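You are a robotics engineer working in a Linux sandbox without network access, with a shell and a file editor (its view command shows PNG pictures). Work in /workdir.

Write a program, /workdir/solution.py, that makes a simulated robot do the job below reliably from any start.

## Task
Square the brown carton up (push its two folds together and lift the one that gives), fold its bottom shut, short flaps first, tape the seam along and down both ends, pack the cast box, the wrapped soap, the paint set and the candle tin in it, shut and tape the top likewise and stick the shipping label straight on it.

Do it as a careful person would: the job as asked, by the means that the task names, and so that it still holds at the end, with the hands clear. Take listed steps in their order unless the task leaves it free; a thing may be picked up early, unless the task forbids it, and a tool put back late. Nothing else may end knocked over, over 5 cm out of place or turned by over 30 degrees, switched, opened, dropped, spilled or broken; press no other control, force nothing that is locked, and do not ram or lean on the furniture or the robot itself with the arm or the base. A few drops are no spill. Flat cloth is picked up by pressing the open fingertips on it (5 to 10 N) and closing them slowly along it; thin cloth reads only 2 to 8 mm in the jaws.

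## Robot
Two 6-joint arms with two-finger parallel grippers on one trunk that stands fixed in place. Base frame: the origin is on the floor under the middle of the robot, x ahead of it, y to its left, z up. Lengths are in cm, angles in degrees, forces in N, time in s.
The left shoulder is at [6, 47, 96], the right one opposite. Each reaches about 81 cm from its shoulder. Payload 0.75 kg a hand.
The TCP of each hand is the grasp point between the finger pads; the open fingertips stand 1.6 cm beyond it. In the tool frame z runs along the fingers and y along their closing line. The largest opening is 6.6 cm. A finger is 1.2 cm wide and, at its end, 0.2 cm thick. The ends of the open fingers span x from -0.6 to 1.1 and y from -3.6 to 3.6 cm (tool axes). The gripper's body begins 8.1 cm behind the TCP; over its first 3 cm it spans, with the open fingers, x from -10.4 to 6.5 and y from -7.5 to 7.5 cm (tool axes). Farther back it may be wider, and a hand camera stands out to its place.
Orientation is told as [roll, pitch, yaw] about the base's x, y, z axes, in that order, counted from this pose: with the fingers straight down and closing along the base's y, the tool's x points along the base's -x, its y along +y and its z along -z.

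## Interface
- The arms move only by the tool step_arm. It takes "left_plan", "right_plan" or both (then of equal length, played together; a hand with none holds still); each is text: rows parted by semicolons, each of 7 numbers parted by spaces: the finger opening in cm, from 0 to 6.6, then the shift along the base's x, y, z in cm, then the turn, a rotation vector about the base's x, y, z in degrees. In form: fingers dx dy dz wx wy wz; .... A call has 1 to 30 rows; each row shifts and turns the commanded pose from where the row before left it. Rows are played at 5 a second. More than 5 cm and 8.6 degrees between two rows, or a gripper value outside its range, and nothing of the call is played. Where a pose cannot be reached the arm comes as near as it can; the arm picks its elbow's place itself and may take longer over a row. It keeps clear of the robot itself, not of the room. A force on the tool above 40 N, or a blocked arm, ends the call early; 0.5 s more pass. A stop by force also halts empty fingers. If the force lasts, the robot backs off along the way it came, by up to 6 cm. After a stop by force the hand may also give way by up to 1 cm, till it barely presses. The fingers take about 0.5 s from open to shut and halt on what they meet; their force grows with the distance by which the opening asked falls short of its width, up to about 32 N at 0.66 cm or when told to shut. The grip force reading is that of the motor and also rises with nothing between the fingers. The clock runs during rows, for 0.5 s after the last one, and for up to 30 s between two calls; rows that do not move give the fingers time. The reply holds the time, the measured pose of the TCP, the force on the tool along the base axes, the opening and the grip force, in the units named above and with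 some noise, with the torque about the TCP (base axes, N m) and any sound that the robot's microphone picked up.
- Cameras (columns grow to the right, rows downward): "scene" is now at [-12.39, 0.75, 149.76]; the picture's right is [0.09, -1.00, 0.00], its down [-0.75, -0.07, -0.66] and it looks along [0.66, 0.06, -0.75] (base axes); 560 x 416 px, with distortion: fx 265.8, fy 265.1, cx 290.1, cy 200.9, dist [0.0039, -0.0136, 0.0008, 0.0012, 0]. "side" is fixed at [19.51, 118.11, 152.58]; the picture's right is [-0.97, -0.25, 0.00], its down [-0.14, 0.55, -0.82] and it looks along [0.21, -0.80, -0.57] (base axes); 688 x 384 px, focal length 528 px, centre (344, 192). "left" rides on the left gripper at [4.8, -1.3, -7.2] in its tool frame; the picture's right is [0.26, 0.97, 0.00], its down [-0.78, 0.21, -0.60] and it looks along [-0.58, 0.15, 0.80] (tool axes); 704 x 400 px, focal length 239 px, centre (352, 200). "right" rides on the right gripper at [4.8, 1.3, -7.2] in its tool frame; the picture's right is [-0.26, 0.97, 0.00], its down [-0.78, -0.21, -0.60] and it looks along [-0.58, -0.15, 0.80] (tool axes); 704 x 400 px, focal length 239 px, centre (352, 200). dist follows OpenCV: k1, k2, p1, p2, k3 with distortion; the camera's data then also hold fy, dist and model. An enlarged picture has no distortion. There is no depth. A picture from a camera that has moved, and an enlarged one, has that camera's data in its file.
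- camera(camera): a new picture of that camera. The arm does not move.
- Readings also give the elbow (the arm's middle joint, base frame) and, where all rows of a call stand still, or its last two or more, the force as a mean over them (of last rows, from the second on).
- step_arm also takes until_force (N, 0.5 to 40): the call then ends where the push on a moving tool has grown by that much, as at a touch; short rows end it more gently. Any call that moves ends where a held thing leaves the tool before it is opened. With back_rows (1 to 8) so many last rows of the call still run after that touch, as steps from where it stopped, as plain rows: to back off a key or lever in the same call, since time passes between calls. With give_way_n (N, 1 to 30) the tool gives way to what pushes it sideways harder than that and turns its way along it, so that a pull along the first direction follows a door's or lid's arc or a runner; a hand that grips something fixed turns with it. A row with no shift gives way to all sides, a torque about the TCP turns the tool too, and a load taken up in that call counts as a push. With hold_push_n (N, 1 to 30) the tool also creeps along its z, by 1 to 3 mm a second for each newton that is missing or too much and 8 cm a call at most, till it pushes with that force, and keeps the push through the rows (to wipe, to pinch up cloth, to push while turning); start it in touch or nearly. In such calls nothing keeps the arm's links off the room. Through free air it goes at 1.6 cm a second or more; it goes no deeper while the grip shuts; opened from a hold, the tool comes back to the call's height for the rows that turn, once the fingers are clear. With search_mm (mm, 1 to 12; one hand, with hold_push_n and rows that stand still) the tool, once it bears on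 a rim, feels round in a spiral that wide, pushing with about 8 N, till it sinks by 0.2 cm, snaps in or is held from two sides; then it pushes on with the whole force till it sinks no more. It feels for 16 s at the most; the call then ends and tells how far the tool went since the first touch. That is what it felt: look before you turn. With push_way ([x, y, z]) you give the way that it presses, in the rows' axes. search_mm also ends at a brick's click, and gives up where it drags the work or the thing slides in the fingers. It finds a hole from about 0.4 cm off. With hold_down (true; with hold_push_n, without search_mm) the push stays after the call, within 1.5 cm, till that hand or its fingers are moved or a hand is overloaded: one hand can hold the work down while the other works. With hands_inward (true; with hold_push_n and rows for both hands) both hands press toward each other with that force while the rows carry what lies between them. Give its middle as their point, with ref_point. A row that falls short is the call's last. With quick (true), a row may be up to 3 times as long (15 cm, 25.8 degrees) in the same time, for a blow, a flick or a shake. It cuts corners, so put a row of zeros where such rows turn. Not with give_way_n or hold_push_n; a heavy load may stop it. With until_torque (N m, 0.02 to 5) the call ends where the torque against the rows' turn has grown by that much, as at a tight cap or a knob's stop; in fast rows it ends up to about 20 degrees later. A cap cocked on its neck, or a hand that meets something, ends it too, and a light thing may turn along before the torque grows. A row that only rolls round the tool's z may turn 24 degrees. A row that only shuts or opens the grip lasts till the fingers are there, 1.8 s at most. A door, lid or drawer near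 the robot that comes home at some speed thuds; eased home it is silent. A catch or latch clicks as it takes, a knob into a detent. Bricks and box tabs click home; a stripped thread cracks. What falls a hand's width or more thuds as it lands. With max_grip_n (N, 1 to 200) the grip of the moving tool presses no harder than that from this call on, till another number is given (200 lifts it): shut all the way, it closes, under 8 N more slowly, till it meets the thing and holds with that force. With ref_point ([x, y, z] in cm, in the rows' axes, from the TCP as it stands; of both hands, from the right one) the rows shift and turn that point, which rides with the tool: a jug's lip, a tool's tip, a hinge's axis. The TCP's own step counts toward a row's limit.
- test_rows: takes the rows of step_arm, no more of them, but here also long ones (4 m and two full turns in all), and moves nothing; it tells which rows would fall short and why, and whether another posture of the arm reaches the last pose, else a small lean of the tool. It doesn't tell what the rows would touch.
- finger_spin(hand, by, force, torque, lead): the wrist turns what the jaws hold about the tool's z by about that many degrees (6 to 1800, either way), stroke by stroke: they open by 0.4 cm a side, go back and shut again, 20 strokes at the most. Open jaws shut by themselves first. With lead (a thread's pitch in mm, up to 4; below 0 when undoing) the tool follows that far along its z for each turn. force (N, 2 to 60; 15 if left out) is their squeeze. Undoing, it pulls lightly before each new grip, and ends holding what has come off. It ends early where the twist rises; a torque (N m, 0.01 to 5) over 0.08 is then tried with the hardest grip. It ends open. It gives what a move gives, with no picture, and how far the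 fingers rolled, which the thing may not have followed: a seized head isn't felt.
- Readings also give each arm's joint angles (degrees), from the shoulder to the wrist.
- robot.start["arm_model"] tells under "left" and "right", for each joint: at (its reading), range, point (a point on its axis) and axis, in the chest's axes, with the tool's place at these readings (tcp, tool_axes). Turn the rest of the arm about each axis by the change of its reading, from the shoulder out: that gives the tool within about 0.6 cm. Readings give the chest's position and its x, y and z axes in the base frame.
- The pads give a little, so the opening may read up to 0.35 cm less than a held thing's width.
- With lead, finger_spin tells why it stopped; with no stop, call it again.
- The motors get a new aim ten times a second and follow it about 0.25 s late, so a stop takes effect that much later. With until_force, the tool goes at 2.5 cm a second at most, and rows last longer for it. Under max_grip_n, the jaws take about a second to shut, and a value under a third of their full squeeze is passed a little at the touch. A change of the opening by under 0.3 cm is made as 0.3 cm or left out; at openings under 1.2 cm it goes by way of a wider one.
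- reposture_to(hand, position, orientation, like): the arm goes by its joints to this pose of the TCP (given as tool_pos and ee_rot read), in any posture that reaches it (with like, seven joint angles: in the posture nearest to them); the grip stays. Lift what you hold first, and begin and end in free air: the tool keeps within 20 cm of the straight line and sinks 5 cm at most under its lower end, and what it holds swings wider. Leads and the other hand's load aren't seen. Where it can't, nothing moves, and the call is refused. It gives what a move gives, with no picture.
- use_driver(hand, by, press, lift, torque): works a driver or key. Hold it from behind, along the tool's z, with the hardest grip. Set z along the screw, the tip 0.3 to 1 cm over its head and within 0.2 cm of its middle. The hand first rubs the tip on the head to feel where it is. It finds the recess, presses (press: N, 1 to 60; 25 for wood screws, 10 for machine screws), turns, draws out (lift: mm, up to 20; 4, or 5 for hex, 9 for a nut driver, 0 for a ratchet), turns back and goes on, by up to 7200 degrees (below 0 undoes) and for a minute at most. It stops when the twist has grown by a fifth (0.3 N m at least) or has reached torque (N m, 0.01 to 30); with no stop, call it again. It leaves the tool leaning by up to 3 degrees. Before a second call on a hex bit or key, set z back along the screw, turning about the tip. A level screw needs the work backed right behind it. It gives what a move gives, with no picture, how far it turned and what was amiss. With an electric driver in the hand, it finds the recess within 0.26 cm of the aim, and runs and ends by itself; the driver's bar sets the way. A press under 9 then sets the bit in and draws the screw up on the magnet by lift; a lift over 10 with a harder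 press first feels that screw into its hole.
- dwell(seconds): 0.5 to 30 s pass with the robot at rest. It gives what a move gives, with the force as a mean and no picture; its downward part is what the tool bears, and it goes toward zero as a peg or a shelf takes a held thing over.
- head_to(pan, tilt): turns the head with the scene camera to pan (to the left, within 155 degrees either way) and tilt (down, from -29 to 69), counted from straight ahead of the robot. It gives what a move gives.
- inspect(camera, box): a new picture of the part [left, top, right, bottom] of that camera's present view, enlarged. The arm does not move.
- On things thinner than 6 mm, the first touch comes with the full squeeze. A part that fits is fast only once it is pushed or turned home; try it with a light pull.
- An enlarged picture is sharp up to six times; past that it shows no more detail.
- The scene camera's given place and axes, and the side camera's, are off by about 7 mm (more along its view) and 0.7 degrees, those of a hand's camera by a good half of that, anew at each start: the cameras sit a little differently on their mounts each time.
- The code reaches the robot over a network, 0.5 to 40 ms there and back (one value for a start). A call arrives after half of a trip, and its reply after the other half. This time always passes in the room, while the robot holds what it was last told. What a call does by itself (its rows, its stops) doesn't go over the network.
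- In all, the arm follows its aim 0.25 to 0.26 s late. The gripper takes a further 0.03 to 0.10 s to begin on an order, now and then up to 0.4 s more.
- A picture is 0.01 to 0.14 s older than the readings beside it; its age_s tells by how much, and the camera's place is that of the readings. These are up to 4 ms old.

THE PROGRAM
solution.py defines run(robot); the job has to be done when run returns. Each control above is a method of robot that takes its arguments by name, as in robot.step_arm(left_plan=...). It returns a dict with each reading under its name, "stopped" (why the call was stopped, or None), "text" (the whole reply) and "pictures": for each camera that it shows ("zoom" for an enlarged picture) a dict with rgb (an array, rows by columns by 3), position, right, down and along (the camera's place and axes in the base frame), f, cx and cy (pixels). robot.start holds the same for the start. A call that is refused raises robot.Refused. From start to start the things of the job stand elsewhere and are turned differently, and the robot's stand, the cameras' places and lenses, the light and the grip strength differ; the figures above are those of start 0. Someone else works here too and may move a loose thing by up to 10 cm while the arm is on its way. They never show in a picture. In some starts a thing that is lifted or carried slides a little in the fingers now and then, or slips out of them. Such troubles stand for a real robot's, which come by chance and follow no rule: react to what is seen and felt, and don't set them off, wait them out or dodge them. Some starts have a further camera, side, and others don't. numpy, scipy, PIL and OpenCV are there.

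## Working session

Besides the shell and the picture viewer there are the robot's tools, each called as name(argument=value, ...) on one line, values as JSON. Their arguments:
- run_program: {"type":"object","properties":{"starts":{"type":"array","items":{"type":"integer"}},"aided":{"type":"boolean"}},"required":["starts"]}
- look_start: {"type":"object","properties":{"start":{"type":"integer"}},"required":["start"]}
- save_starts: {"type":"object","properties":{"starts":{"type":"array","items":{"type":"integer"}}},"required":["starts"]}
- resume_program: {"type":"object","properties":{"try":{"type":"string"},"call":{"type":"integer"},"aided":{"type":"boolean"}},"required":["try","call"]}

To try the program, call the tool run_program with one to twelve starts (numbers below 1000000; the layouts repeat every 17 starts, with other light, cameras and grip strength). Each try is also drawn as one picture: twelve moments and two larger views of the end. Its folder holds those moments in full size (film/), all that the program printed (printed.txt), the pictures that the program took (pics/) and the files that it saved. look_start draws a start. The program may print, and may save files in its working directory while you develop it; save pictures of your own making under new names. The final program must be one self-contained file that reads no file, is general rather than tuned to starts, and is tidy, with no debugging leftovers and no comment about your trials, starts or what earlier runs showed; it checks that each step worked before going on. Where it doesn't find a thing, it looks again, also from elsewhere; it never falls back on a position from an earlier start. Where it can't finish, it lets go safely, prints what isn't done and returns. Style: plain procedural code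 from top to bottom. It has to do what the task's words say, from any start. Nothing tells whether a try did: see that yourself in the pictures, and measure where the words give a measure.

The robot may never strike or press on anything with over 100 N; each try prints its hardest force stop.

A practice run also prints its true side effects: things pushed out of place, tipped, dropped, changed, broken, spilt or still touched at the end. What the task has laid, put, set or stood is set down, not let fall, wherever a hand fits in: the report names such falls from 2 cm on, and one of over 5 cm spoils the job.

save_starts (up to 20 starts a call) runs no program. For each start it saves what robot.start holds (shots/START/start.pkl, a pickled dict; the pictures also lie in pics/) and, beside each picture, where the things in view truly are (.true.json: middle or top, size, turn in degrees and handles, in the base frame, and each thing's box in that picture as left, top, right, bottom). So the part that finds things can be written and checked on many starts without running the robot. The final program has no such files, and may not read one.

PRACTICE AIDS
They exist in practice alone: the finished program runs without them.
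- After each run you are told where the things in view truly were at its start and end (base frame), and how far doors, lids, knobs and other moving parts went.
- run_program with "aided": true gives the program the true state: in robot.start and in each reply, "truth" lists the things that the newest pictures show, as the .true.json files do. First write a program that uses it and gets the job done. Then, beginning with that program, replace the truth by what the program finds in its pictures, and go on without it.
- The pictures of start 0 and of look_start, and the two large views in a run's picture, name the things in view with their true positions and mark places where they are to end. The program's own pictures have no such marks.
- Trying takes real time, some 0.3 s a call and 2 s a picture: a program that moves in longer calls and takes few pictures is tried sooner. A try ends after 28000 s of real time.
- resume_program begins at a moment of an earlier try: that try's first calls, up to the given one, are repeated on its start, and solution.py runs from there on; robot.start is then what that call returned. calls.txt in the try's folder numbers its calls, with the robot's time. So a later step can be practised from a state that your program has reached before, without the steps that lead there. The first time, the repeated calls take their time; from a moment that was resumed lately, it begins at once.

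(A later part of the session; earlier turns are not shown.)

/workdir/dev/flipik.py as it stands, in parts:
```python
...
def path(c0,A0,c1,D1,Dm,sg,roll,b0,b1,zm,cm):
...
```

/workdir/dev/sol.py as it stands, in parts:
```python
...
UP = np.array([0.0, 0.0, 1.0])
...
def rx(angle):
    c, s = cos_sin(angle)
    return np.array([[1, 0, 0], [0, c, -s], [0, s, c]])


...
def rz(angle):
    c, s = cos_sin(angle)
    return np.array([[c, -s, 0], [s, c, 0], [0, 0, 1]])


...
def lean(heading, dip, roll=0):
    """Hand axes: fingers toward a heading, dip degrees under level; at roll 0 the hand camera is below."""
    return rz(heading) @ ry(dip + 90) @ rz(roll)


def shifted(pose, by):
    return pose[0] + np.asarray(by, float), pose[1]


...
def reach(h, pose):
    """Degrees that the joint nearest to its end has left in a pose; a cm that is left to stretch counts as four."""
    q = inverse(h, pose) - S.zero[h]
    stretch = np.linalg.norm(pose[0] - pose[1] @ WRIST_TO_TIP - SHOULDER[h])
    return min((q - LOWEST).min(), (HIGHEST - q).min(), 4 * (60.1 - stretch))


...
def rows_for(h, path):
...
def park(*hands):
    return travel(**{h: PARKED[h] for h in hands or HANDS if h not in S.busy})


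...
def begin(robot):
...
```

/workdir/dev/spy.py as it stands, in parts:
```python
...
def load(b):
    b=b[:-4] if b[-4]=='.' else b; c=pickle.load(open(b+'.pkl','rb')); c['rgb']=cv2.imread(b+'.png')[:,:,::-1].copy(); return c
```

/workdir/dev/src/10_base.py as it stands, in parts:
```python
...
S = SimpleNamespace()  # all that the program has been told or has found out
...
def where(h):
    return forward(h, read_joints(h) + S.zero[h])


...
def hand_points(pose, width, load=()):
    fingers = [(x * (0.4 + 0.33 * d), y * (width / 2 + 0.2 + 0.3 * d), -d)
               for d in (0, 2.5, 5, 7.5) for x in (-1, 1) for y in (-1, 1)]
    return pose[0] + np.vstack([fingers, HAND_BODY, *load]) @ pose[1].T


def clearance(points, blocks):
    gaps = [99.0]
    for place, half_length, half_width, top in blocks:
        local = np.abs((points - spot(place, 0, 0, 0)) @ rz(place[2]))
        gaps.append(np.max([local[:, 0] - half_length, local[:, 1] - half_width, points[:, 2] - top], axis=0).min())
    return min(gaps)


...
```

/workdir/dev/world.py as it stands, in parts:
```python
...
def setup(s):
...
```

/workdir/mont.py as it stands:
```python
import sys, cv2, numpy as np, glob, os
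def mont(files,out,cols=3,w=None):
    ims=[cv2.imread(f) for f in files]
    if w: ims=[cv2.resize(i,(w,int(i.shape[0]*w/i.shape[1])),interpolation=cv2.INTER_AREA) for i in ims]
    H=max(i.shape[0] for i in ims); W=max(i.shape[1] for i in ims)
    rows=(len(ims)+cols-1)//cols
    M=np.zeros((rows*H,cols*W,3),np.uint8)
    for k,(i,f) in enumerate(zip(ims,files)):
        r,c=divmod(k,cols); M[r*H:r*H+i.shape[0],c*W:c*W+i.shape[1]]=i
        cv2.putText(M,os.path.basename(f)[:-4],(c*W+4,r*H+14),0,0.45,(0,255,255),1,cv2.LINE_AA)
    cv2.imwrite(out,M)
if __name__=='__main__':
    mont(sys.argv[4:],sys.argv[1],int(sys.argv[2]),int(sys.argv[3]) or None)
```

View /workdir/v/a.png

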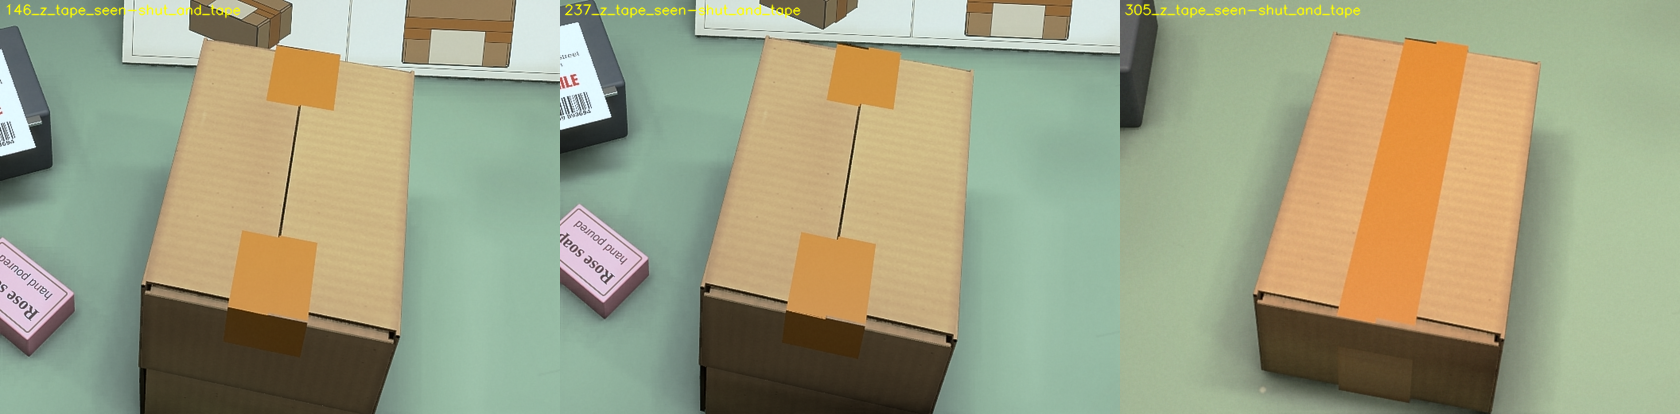

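```bash
cd /workdir && python3 mont.py v/a.png 3 560 $(ls runs/03[5-9]*/my/*sceneZ*.png runs/04[0-2]*/my/*sceneZ*.png runs/034*/my/*sceneZ*.png | tail -12); ls runs/03[5-9]*/my/*sceneZ*.png runs/04[0-2]*/my/*sceneZ*.png runs/034*/my/*sceneZ*.png | tail -12 | tr '\n' ' '; sed -n '/def slopes/,/^$/p' dev/src/30_cal.py
```

```text
runs/034_start11/my/151_sceneZb.png runs/035_start11/my/201_sceneZd.png runs/035_start11/my/215_sceneZc.png runs/036_start11/my/187_sceneZc.png runs/037_start11/my/189_sceneZc.png runs/038_start11/my/196_sceneZd.png runs/039_start11/my/191_sceneZc.png runs/040_start11/my/195_sceneZc.png runs/041_start11/my/151_sceneZb.png runs/041_start11/my/158_sceneZc.png runs/042_start11/my/201_sceneZc.png def slopes(picture, blur=1.0):
    """How the logarithm of each colour changes to the right and downward."""
    image = cv2.GaussianBlur(np.log(picture["rgb"].astype(np.float32) + 20), (0, 0), blur)
    return np.gradient(image, axis=1), np.gradient(image, axis=0)
```

View /workdir/v/a.png

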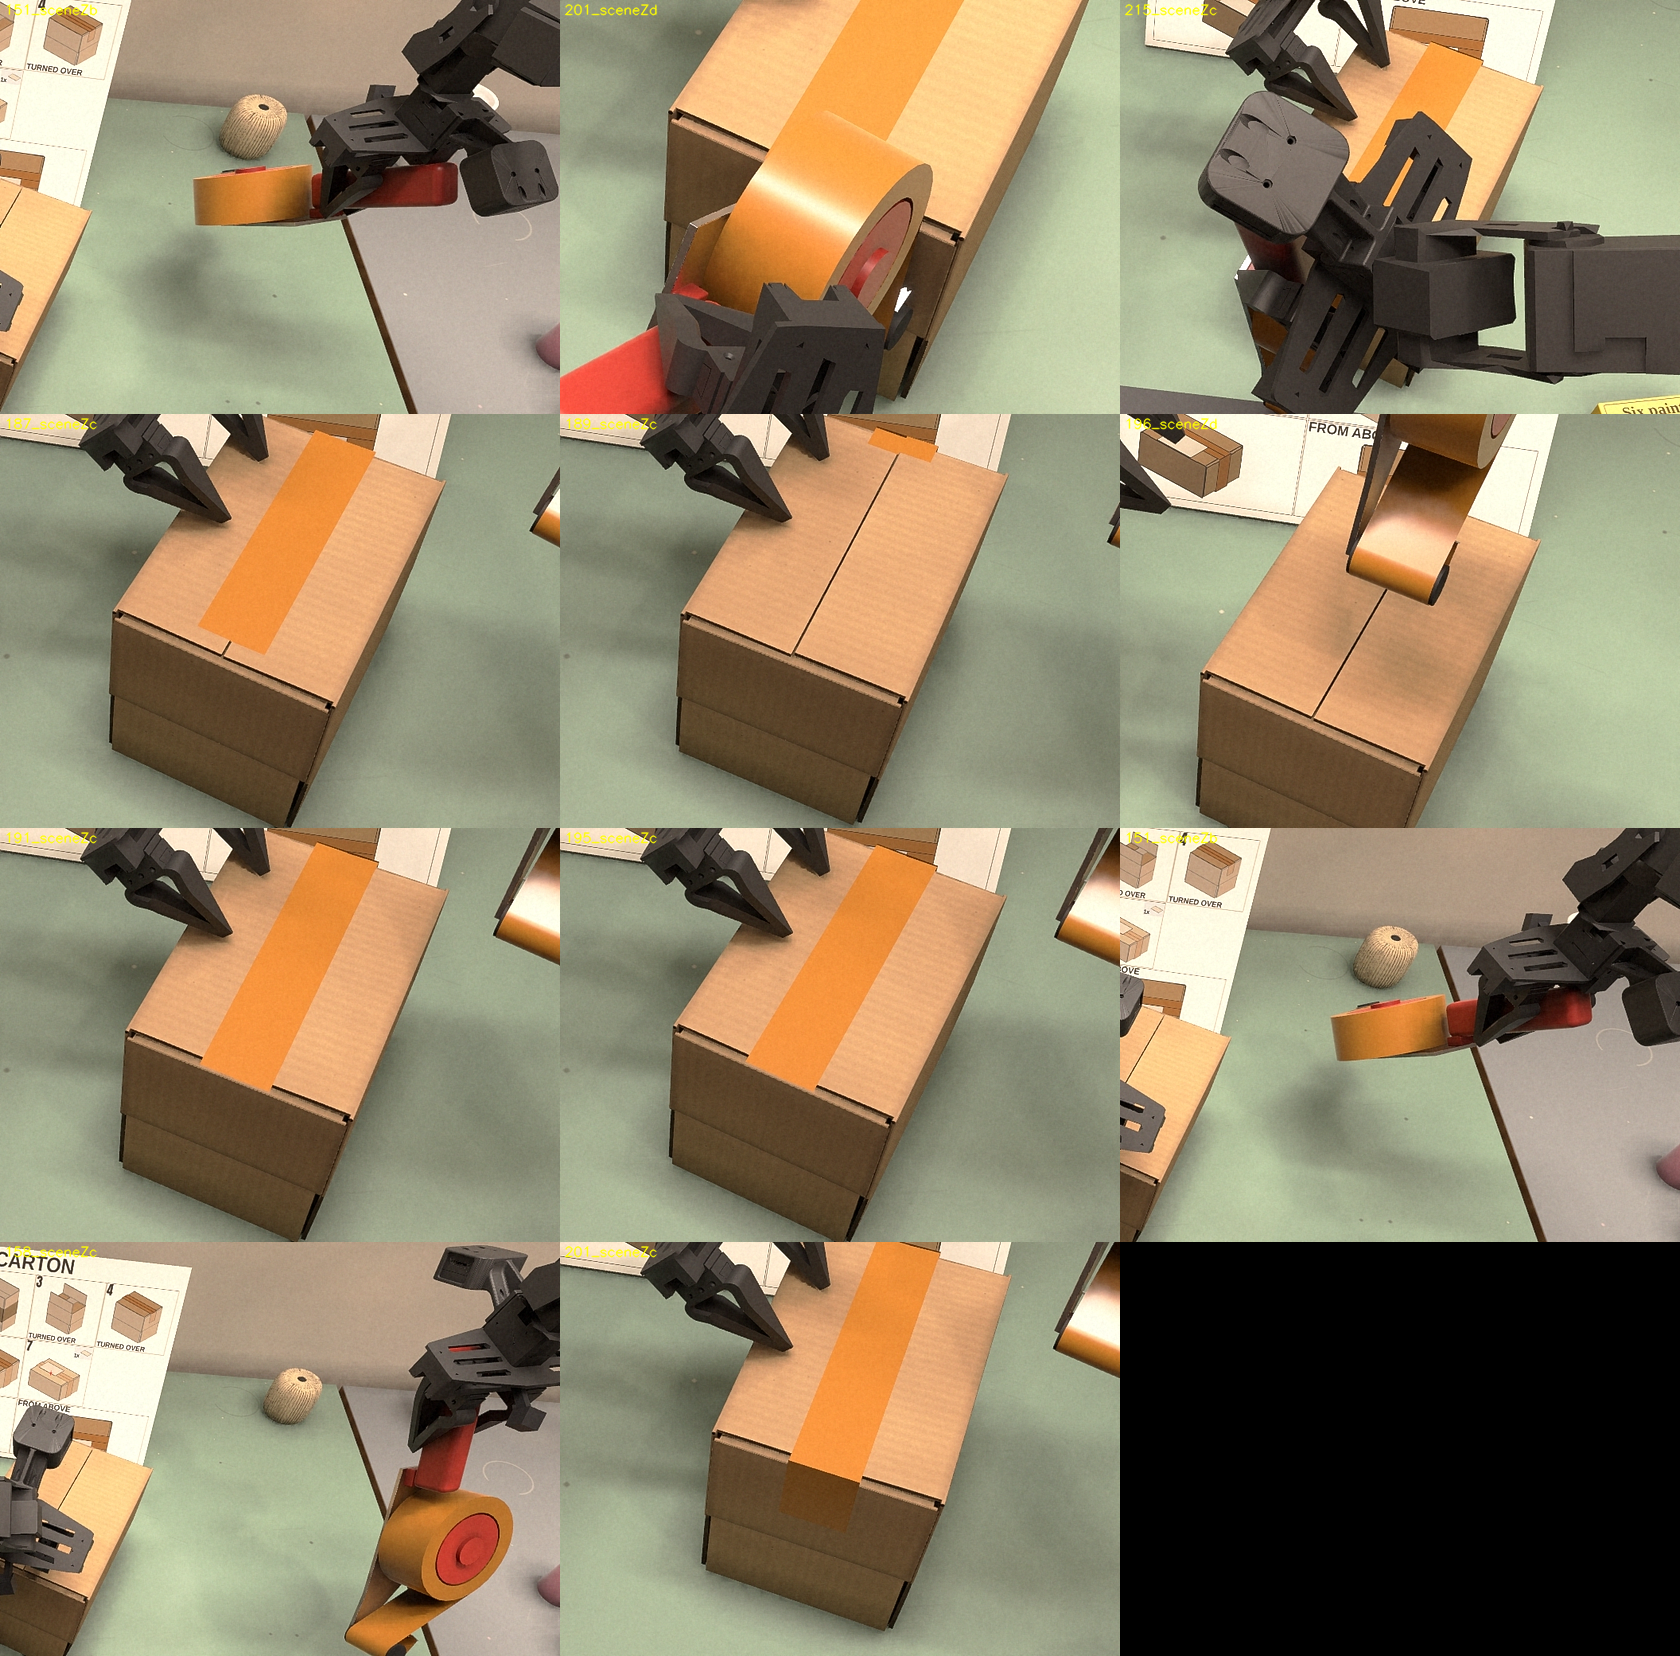

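```bash
cd /workdir && cat > /tmp/a3.py <<'E'
import glob,pickle,numpy as np,os
for d in sorted(glob.glob('runs/07[0-9]_*')+glob.glob('runs/08[0-9]_*')):
    last={}
    for f in sorted(glob.glob(d+'/my/*.pkl'),key=lambda f:int(os.path.basename(f).split('_')[0])):
        try: c=pickle.load(open(f,'rb'))
        except Exception: continue
        if c['n']>200 and d[5:8]!='082': break
        for n in ('cast box','wrapped soap','paint set','candle tin','label feeder','red tape gun'):
            t=c['truth'].get(n)
            if not t or t.get('n')!=c['n']: continue
            p=np.array(t['centre'])
            if n in last and n!='red tape gun' and np.linalg.norm(p-last[n][0])>1.5 and last[n][0][2]<78 and not any(k in f for k in('carton-pack','stow','shift','tape_seen')) and n in c['S']['places'] and n not in c['S']['taken']:
                print(d[5:],n,last[n][0],'->',p,t['yaw']-last[n][2],'calls',last[n][1],c['n'],os.path.basename(f)[6:-4])
            last[n]=(p,c['n'],t['yaw'])
E
timeout 500 python3 /tmp/a3.py | head -30
```

```text
070_start141 cast box [25.5 17.5 75.5] -> [26.2 22.7 75.5] -5.0 calls 40 51 view-see_tube
073_start148 cast box [30.7 17.3 75.5] -> [30.1 19.7 75.5] 3.0 calls 41 51 view-see_tube
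075_start139 paint set [ 23.4 -33.4  75.6] -> [ 22.2 -38.4  75.6] -2.0 calls 39 49 view-see_tube
075_start140 cast box [24.  23.3 75.5] -> [23.3 24.7 75.5] -1.0 calls 31 39 view-see_tube
081_start171 cast box [27.  10.8 75.5] -> [27.  12.9 75.5] 0.0 calls 140 168 view-find_carton
082_start203 wrapped soap [40.3 26.5 75.3] -> [43.3 35.4 75.3] -8.0 calls 39 46 view-walls_have_risen
```

```bash
cd /workdir && python3 - <<'E'
import pickle,sys; sys.path.insert(0,'dev')
from world import *
run='082_start203'
H={h['n']:h for h in pickle.load(open('runs/%s/hist.pkl'%run,'rb')) if h['name']!='test_rows'}
ck=pickle.load(open('runs/%s/ck/03.pkl'%run,'rb')); vars(S).update(ck['S']); print(S.places)
for n in range(38,48):
    S.reply=H[n]['r']
    if 'left_tool_pos' in S.reply:
        p=where('left'); pts=hand_points(p,0); print(n,H[n]['who'],p[0],p[1][:,2].round(2),{k:round(float(clearance(pts,[b])),1) for k,b in ck['S']['blocks'].items() if k[0] in('wrapped soap','feeder','cast box','candle tin')},S.reply['left_force'])
E
python3 mont.py v/a.png 3 560 runs/082_start203/my/039*.png runs/082_start203/my/046*.png runs/082_start203/my/051*.png
```

```text
{'feeder': array([ 53. ,  25.3, -16.6]), 'candle tin': array([39. , 48.4,  0. ]), 'wrapped soap': array([39.5, 26.7, 96. ]), 'cast box': array([29. , 22.9,  0.8]), 'tape gun': array([ 48.2, -35. ,  21.2]), 'paint set': array([ 25.4, -31.8, -53.5])}
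38 travel<park [ 27.4  55.6 105.6] [-0. -0. -1.] {('feeder', 0): 26.6, ('feeder', 1): 24.4, ('candle tin', 0): 27.9, ('wrapped soap', 0): 29.0, ('cast box', 0): 29.8} [4.7, 1.8, 2.7]
40 travel<raise_walls [34.7 20.9 79.7] [-0.  -0.4 -0.9] {('feeder', 0): 5.3, ('feeder', 1): 5.3, ('candle tin', 0): 13.8, ('wrapped soap', 0): 2.9, ('cast box', 0): 2.5} [1.1, -0.4, 2.2]
41 raise_walls<square_up [35.3 20.7 75. ] [-0.  -0.4 -0.9] {('feeder', 0): 2.7, ('feeder', 1): 1.3, ('candle tin', 0): 14.1, ('wrapped soap', 0): 0.9, ('cast box', 0): 1.2} [-4.4, 3.2, 2.4]
42 raise_walls<square_up [35.4 20.6 74.2] [-0.  -0.4 -0.9] {('feeder', 0): 2.6, ('feeder', 1): 1.2, ('candle tin', 0): 14.1, ('wrapped soap', 0): 0.8, ('cast box', 0): 1.1} [-5.7, 7.0, 10.4]
43 raise_walls<square_up [35.4 20.6 74.2] [-0.  -0.4 -0.9] {('feeder', 0): 2.6, ('feeder', 1): 1.2, ('candle tin', 0): 14.2, ('wrapped soap', 0): 0.9, ('cast box', 0): 1.1} [1.3, -0.9, 0.8]
44 raise_walls<square_up [35.8 20.  74.2] [-0.  -0.4 -0.9] {('feeder', 0): 2.0, ('feeder', 1): 0.7, ('candle tin', 0): 14.8, ('wrapped soap', 0): 0.5, ('cast box', 0): 1.1} [-7.1, 7.4, 4.4]
45 raise_walls<square_up [35.8 19.9 74.2] [-0.  -0.4 -0.9] {('feeder', 0): 2.0, ('feeder', 1): 0.6, ('candle tin', 0): 14.9, ('wrapped soap', 0): 0.5, ('cast box', 0): 1.1} [-6.7, 10.4, 7.2]
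47 raise_walls<square_up [41.1  9.1 74.4] [-0.  -0.8 -0.7] {('feeder', 0): 1.6, ('feeder', 1): 1.0, ('candle tin', 0): 15.7, ('wrapped soap', 0): 1.5, ('cast box', 0): 3.2} [-1.0, 2.9, 6.9]
```

View /workdir/v/a.png

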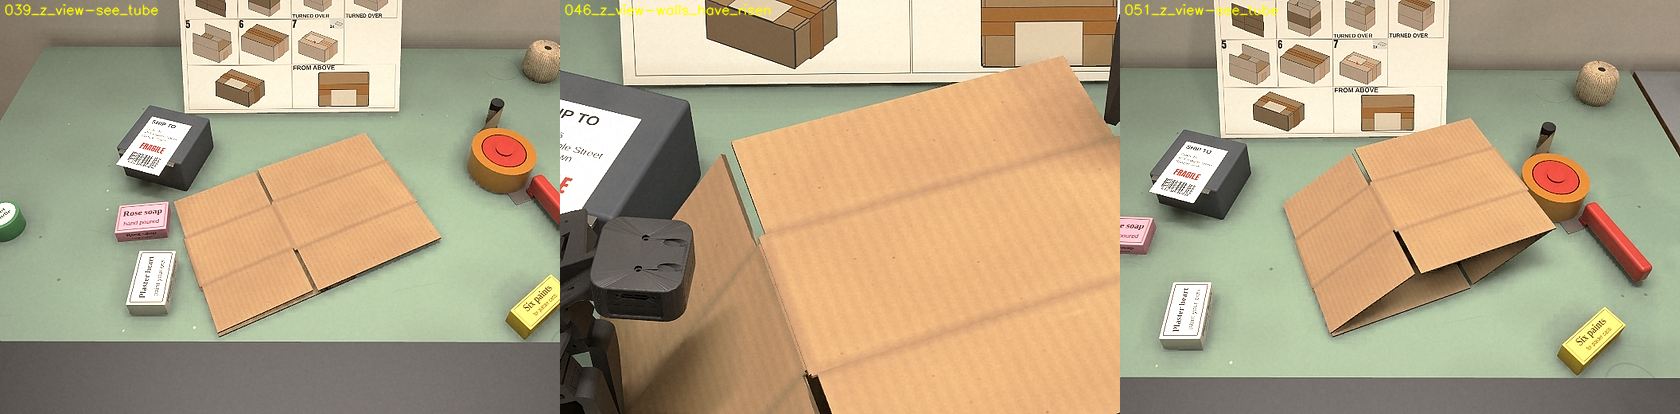

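```bash
cd /workdir && python3 - <<'E'
import sys; sys.path.insert(0,'dev')
from world import *
for s in range(17):
    setup(s); print(s,*['%s %s'%(n[:5],S.places[n].round(0)) for n in ('paint set','cast box','wrapped soap','candle tin','tape gun','feeder') if n in S.places])
E
cp dev/sol.py /tmp/base.py; cat > /tmp/exp.py <<'E'

def run(robot):
    begin(robot); del S.blocks["unknown"], S.blocks["behind"]
    park()
    import pickle; out=[]
    h='right'
    for x,y in ((22,-46.4),(24.5,-47),(22,-38),(22,-30),(20.5,-46)):
      for heading in (90,-90,60,-120,120,-60):
        for slant in (0,-20,20):
          for tilt in (0,12,24):
            t=tilt*np.sign(np.sin(np.radians(heading)))
            R=rz(heading)@rx(-t)@lean(0,90+slant,180)
            if R[0,2]>0.3: R=rz(heading)@rx(t)@lean(0,90+slant,180)
            if (rz(heading)@rx(-t)@lean(0,90,180))[0,2]>0.01: R=rz(heading)@rx(t)@lean(0,90+slant,180)
            pose=(np.array([x,y,75.6]),R)
            if reach(h,pose)<2: continue
            path=[shifted(pose,(6,0,16))]+[shifted(pose,d*UP) for d in np.arange(10,-2.1,-1)]
            keep=S.goal[h],S.aim[h],S.lag[h].copy(); S.width[h]=4.9
            rows=rows_for(h,path); S.goal[h],S.aim[h],S.lag[h]=keep
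            try: r=robot.test_rows(right_plan=rows); text=r['text']
            except robot.Refused as e: text='REFUSED '+str(e)
            out.append((x,y,heading,slant,tilt,pose,text))
    pickle.dump(out,open('out.pkl','wb'))
E
cat dev/sol.py /tmp/exp.py > solution.py
```

```text
0 paint [ 39. -26. -86.] cast  [  40.   33. -108.] wrapp [ 48.  33. -90.] candl [  38.   44. -109.] tape  [ 61. -30.  49.] feede [ 65.  43. -12.]
1 paint [ 26. -44. -85.] cast  [ 27.  11. -88.] wrapp [37. 17. 11.] candl [ 26.  33. 105.] tape  [ 48. -49.  18.] feede [56. 17. 14.]
2 paint [ 23. -32. -76.] cast  [34. 26. 50.] wrapp [29. 38. -9.] candl [ 47.  43. 169.] tape  [ 42. -39.  43.] feede [54. 21. -5.]
3 paint [  23.  -33. -103.] cast  [31. 26. 46.] wrapp [ 29.  11. -73.] candl [  41.   28. -148.] tape  [ 45. -55.  34.] feede [ 43.  10. -36.]
4 paint [ 24. -25. -79.] cast  [ 24.  23. 106.] wrapp [36. 27.  7.] candl [ 39.  37. 101.] tape  [ 43. -31.  36.] feede [55. 25. -1.]
5 paint [ 24. -37. -88.] cast  [ 26.  18. -88.] wrapp [ 36.  26. 129.] candl [ 30.  37. 179.] tape  [ 43. -44.  32.] feede [50. 23.  0.]
6 paint [ 24. -37. -88.] cast  [31. 14. 31.] wrapp [ 28.  38. 164.] candl [ 43.  36. -21.] tape  [ 43. -44.  32.] feede [50. 23.  0.]
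7 paint [ 29. -37. -65.] cast  [  26.   20. -113.] wrapp [38. 22. 90.] candl [28. 34.  0.] tape  [ 53. -46.  14.] feede [54. 24. 28.]
8 paint [  26.  -42. -109.] cast  [26. 31.  5.] wrapp [28. 16. 50.] candl [49. 38. 21.] tape  [ 46. -42.  56.] feede [ 52.  20. -30.]
9 paint [ 24. -37. -84.] cast  [ 23.  18. -88.] wrapp [42. 17. 92.] candl [29. 30. 69.] tape  [ 45. -48.  37.] feede [ 55.  24. -28.]
10 paint [ 22. -46. -85.] cast  [  30.   17. -149.] wrapp [35.  6. 45.] candl [38. 31. 73.] tape  [ 46. -57.  14.] feede [52. 11. 18.]
11 paint [ 24. -31. -77.] cast  [  26.   25. -113.] wrapp [ 36.  46. -97.] candl [43. 34. 36.] tape  [ 44. -38.  16.] feede [58. 30. 18.]
12 paint [ 27. -39. -92.] cast  [ 31.  17. 102.] wrapp [ 40.  15. -71.] candl [  54.   14. -126.] tape  [ 50. -47.  17.] feede [40. 32. -1.]
13 paint [ 24. -37. -88.] cast  [30. 23.  5.] wrapp [ 34.  35. -89.] candl [ 45.  34. -12.] tape  [ 43. -44.  32.] feede [50. 23.  0.]
14 paint [ 23. -34. -77.] cast  [40. 28.  8.] wrapp [37. 18. -6.] candl [ 26.  24. -77.] tape  [ 44. -42.  28.] feede [ 55.  29. -13.]
15 paint [ 24. -47. -88.] cast  [ 26.   8. -88.] wrapp [ 38.   7. 151.] candl [36. 22. 41.] tape  [ 43. -54.  32.] feede [50. 13.  0.]
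16 paint [ 26. -32. -53.] cast  [30. 23.  0.] wrapp [ 40.  26. -84.] candl [ 40.  48. -37.] tape  [ 48 -42  30] feede [52 28  0]
```

run_program(starts=[10])

```text
start 10: the program ran to its end; ended at 11 s after 260 calls; force stops 0; side effects: none; picture: runs/083_start10/film.png
truly, at the start (base frame, cm): brown carton middle [29.0, -16.5, 74.2], turned -68.0 degrees; cast box middle [30.4, 16.9, 75.5], turned -149.0 degrees; brown carton inside top [25.1, -18.1, 81.8], turned -68.0 degrees; wrapped soap middle [34.8, 6.1, 75.3], turned 45.0 degrees; paint set middle [22.0, -46.4, 75.6], turned -85.0 degrees; candle tin middle [38.5, 31.1, 75.8], turned 73.0 degrees; shipping label middle [49.3, 10.4, 81.5], turned -72.0 degrees; brown carton back top flap middle [42.7, -27.1, 75.1], turned to 0.0 degrees (shut 90.0, open 0.0); brown carton back wall middle [34.7, -30.4, 75.1], turned to 178.0 degrees (shut 90.0, open 0.0); brown carton right wall middle [36.0, -33.7, 74.4], turned to 2.0 degrees (shut 90.0, open 0.0); brown carton back bottom flap middle [26.7, -33.6, 75.1], turned to 0.0 degrees (shut 90.0, open 0.0); brown carton right bottom flap middle [28.4, -36.7, 74.4], turned to -0.0 degrees (shut 90.0, open 0.0); brown carton front top flap middle [37.0, -13.2, 74.2], turned to 0.0 degrees (shut 90.0, open 0.0); brown carton left top flap middle [35.3, -10.1, 74.8], turned to 0.0 degrees (shut 90.0, open 0.0); brown carton left wall middle [27.7, -13.3, 74.8], turned to 2.0 degrees (shut 90.0, open 0.0); brown carton front bottom flap middle [21.0, -19.8, 74.2], turned to 0.0 degrees (shut 90.0, open 0.0)
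truly, at the end (base frame, cm): brown carton middle [29.0, -16.5, 74.2], turned -68.0 degrees; cast box middle [30.4, 16.9, 75.5], turned -149.0 degrees; brown carton inside top [25.1, -18.1, 81.8], turned -68.0 degrees; wrapped soap middle [34.8, 6.1, 75.3], turned 45.0 degrees; paint set middle [22.0, -46.4, 75.6], turned -85.0 degrees; candle tin middle [38.5, 31.1, 75.8], turned 73.0 degrees; shipping label middle [49.3, 10.4, 81.5], turned -72.0 degrees; red tape gun middle [45.9, -56.7, 76.9], turned 14.0 degrees; brown carton right bottom flap middle [28.4, -36.7, 74.4], turned to -0.0 degrees (shut 90.0, open 0.0); brown carton back bottom flap middle [26.7, -33.6, 75.1], turned to 0.0 degrees (shut 90.0, open 0.0); brown carton right wall middle [36.0, -33.7, 74.4], turned to 2.0 degrees (shut 90.0, open 0.0); brown carton back wall middle [34.7, -30.4, 75.1], turned to 178.0 degrees (shut 90.0, open 0.0); brown carton back top flap middle [42.7, -27.1, 75.1], turned to 0.0 degrees (shut 90.0, open 0.0)
truly, parts that move: brown carton back top flap turns from 90 (shut) to 0 (open) degrees: 0 at the start, 0 to 0 on the way, 0 at the end; brown carton back wall turns from 90 (shut) to 0 (open) degrees: 178 at the start, 178 to 178 on the way, 178 at the end; brown carton right wall turns from 90 (shut) to 0 (open) degrees: 2 at the start, 2 to 2 on the way, 2 at the end; brown carton back bottom flap turns from 90 (shut) to 0 (open) degrees: 0 at the start, 0 to 0 on the way, 0 at the end; brown carton right bottom flap turns from 90 (shut) to 0 (open) degrees: -0 at the start, -0 to -0 on the way, -0 at the end; brown carton front top flap turns from 90 (shut) to 0 (open) degrees: 0 at the start, 0 to 0 on the way, 0 at the end; brown carton left top flap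 turns from 90 (shut) to 0 (open) degrees: 0 at the start, 0 to 0 on the way, 0 at the end; brown carton left wall turns from 90 (shut) to 0 (open) degrees: 2 at the start, 2 to 2 on the way, 2 at the end
```

```bash
cd /workdir; wc -l dev/src/*.py
```

```text
  334 dev/src/10_base.py
   52 dev/src/20_camera.py
   84 dev/src/30_cal.py
  268 dev/src/40_see.py
   55 dev/src/50_plan.py
  233 dev/src/60_square.py
  223 dev/src/70_flaps.py
  160 dev/src/80_tape.py
  216 dev/src/85_pack.py
   83 dev/src/90_label.py
   46 dev/src/99.py
 1754 total
```

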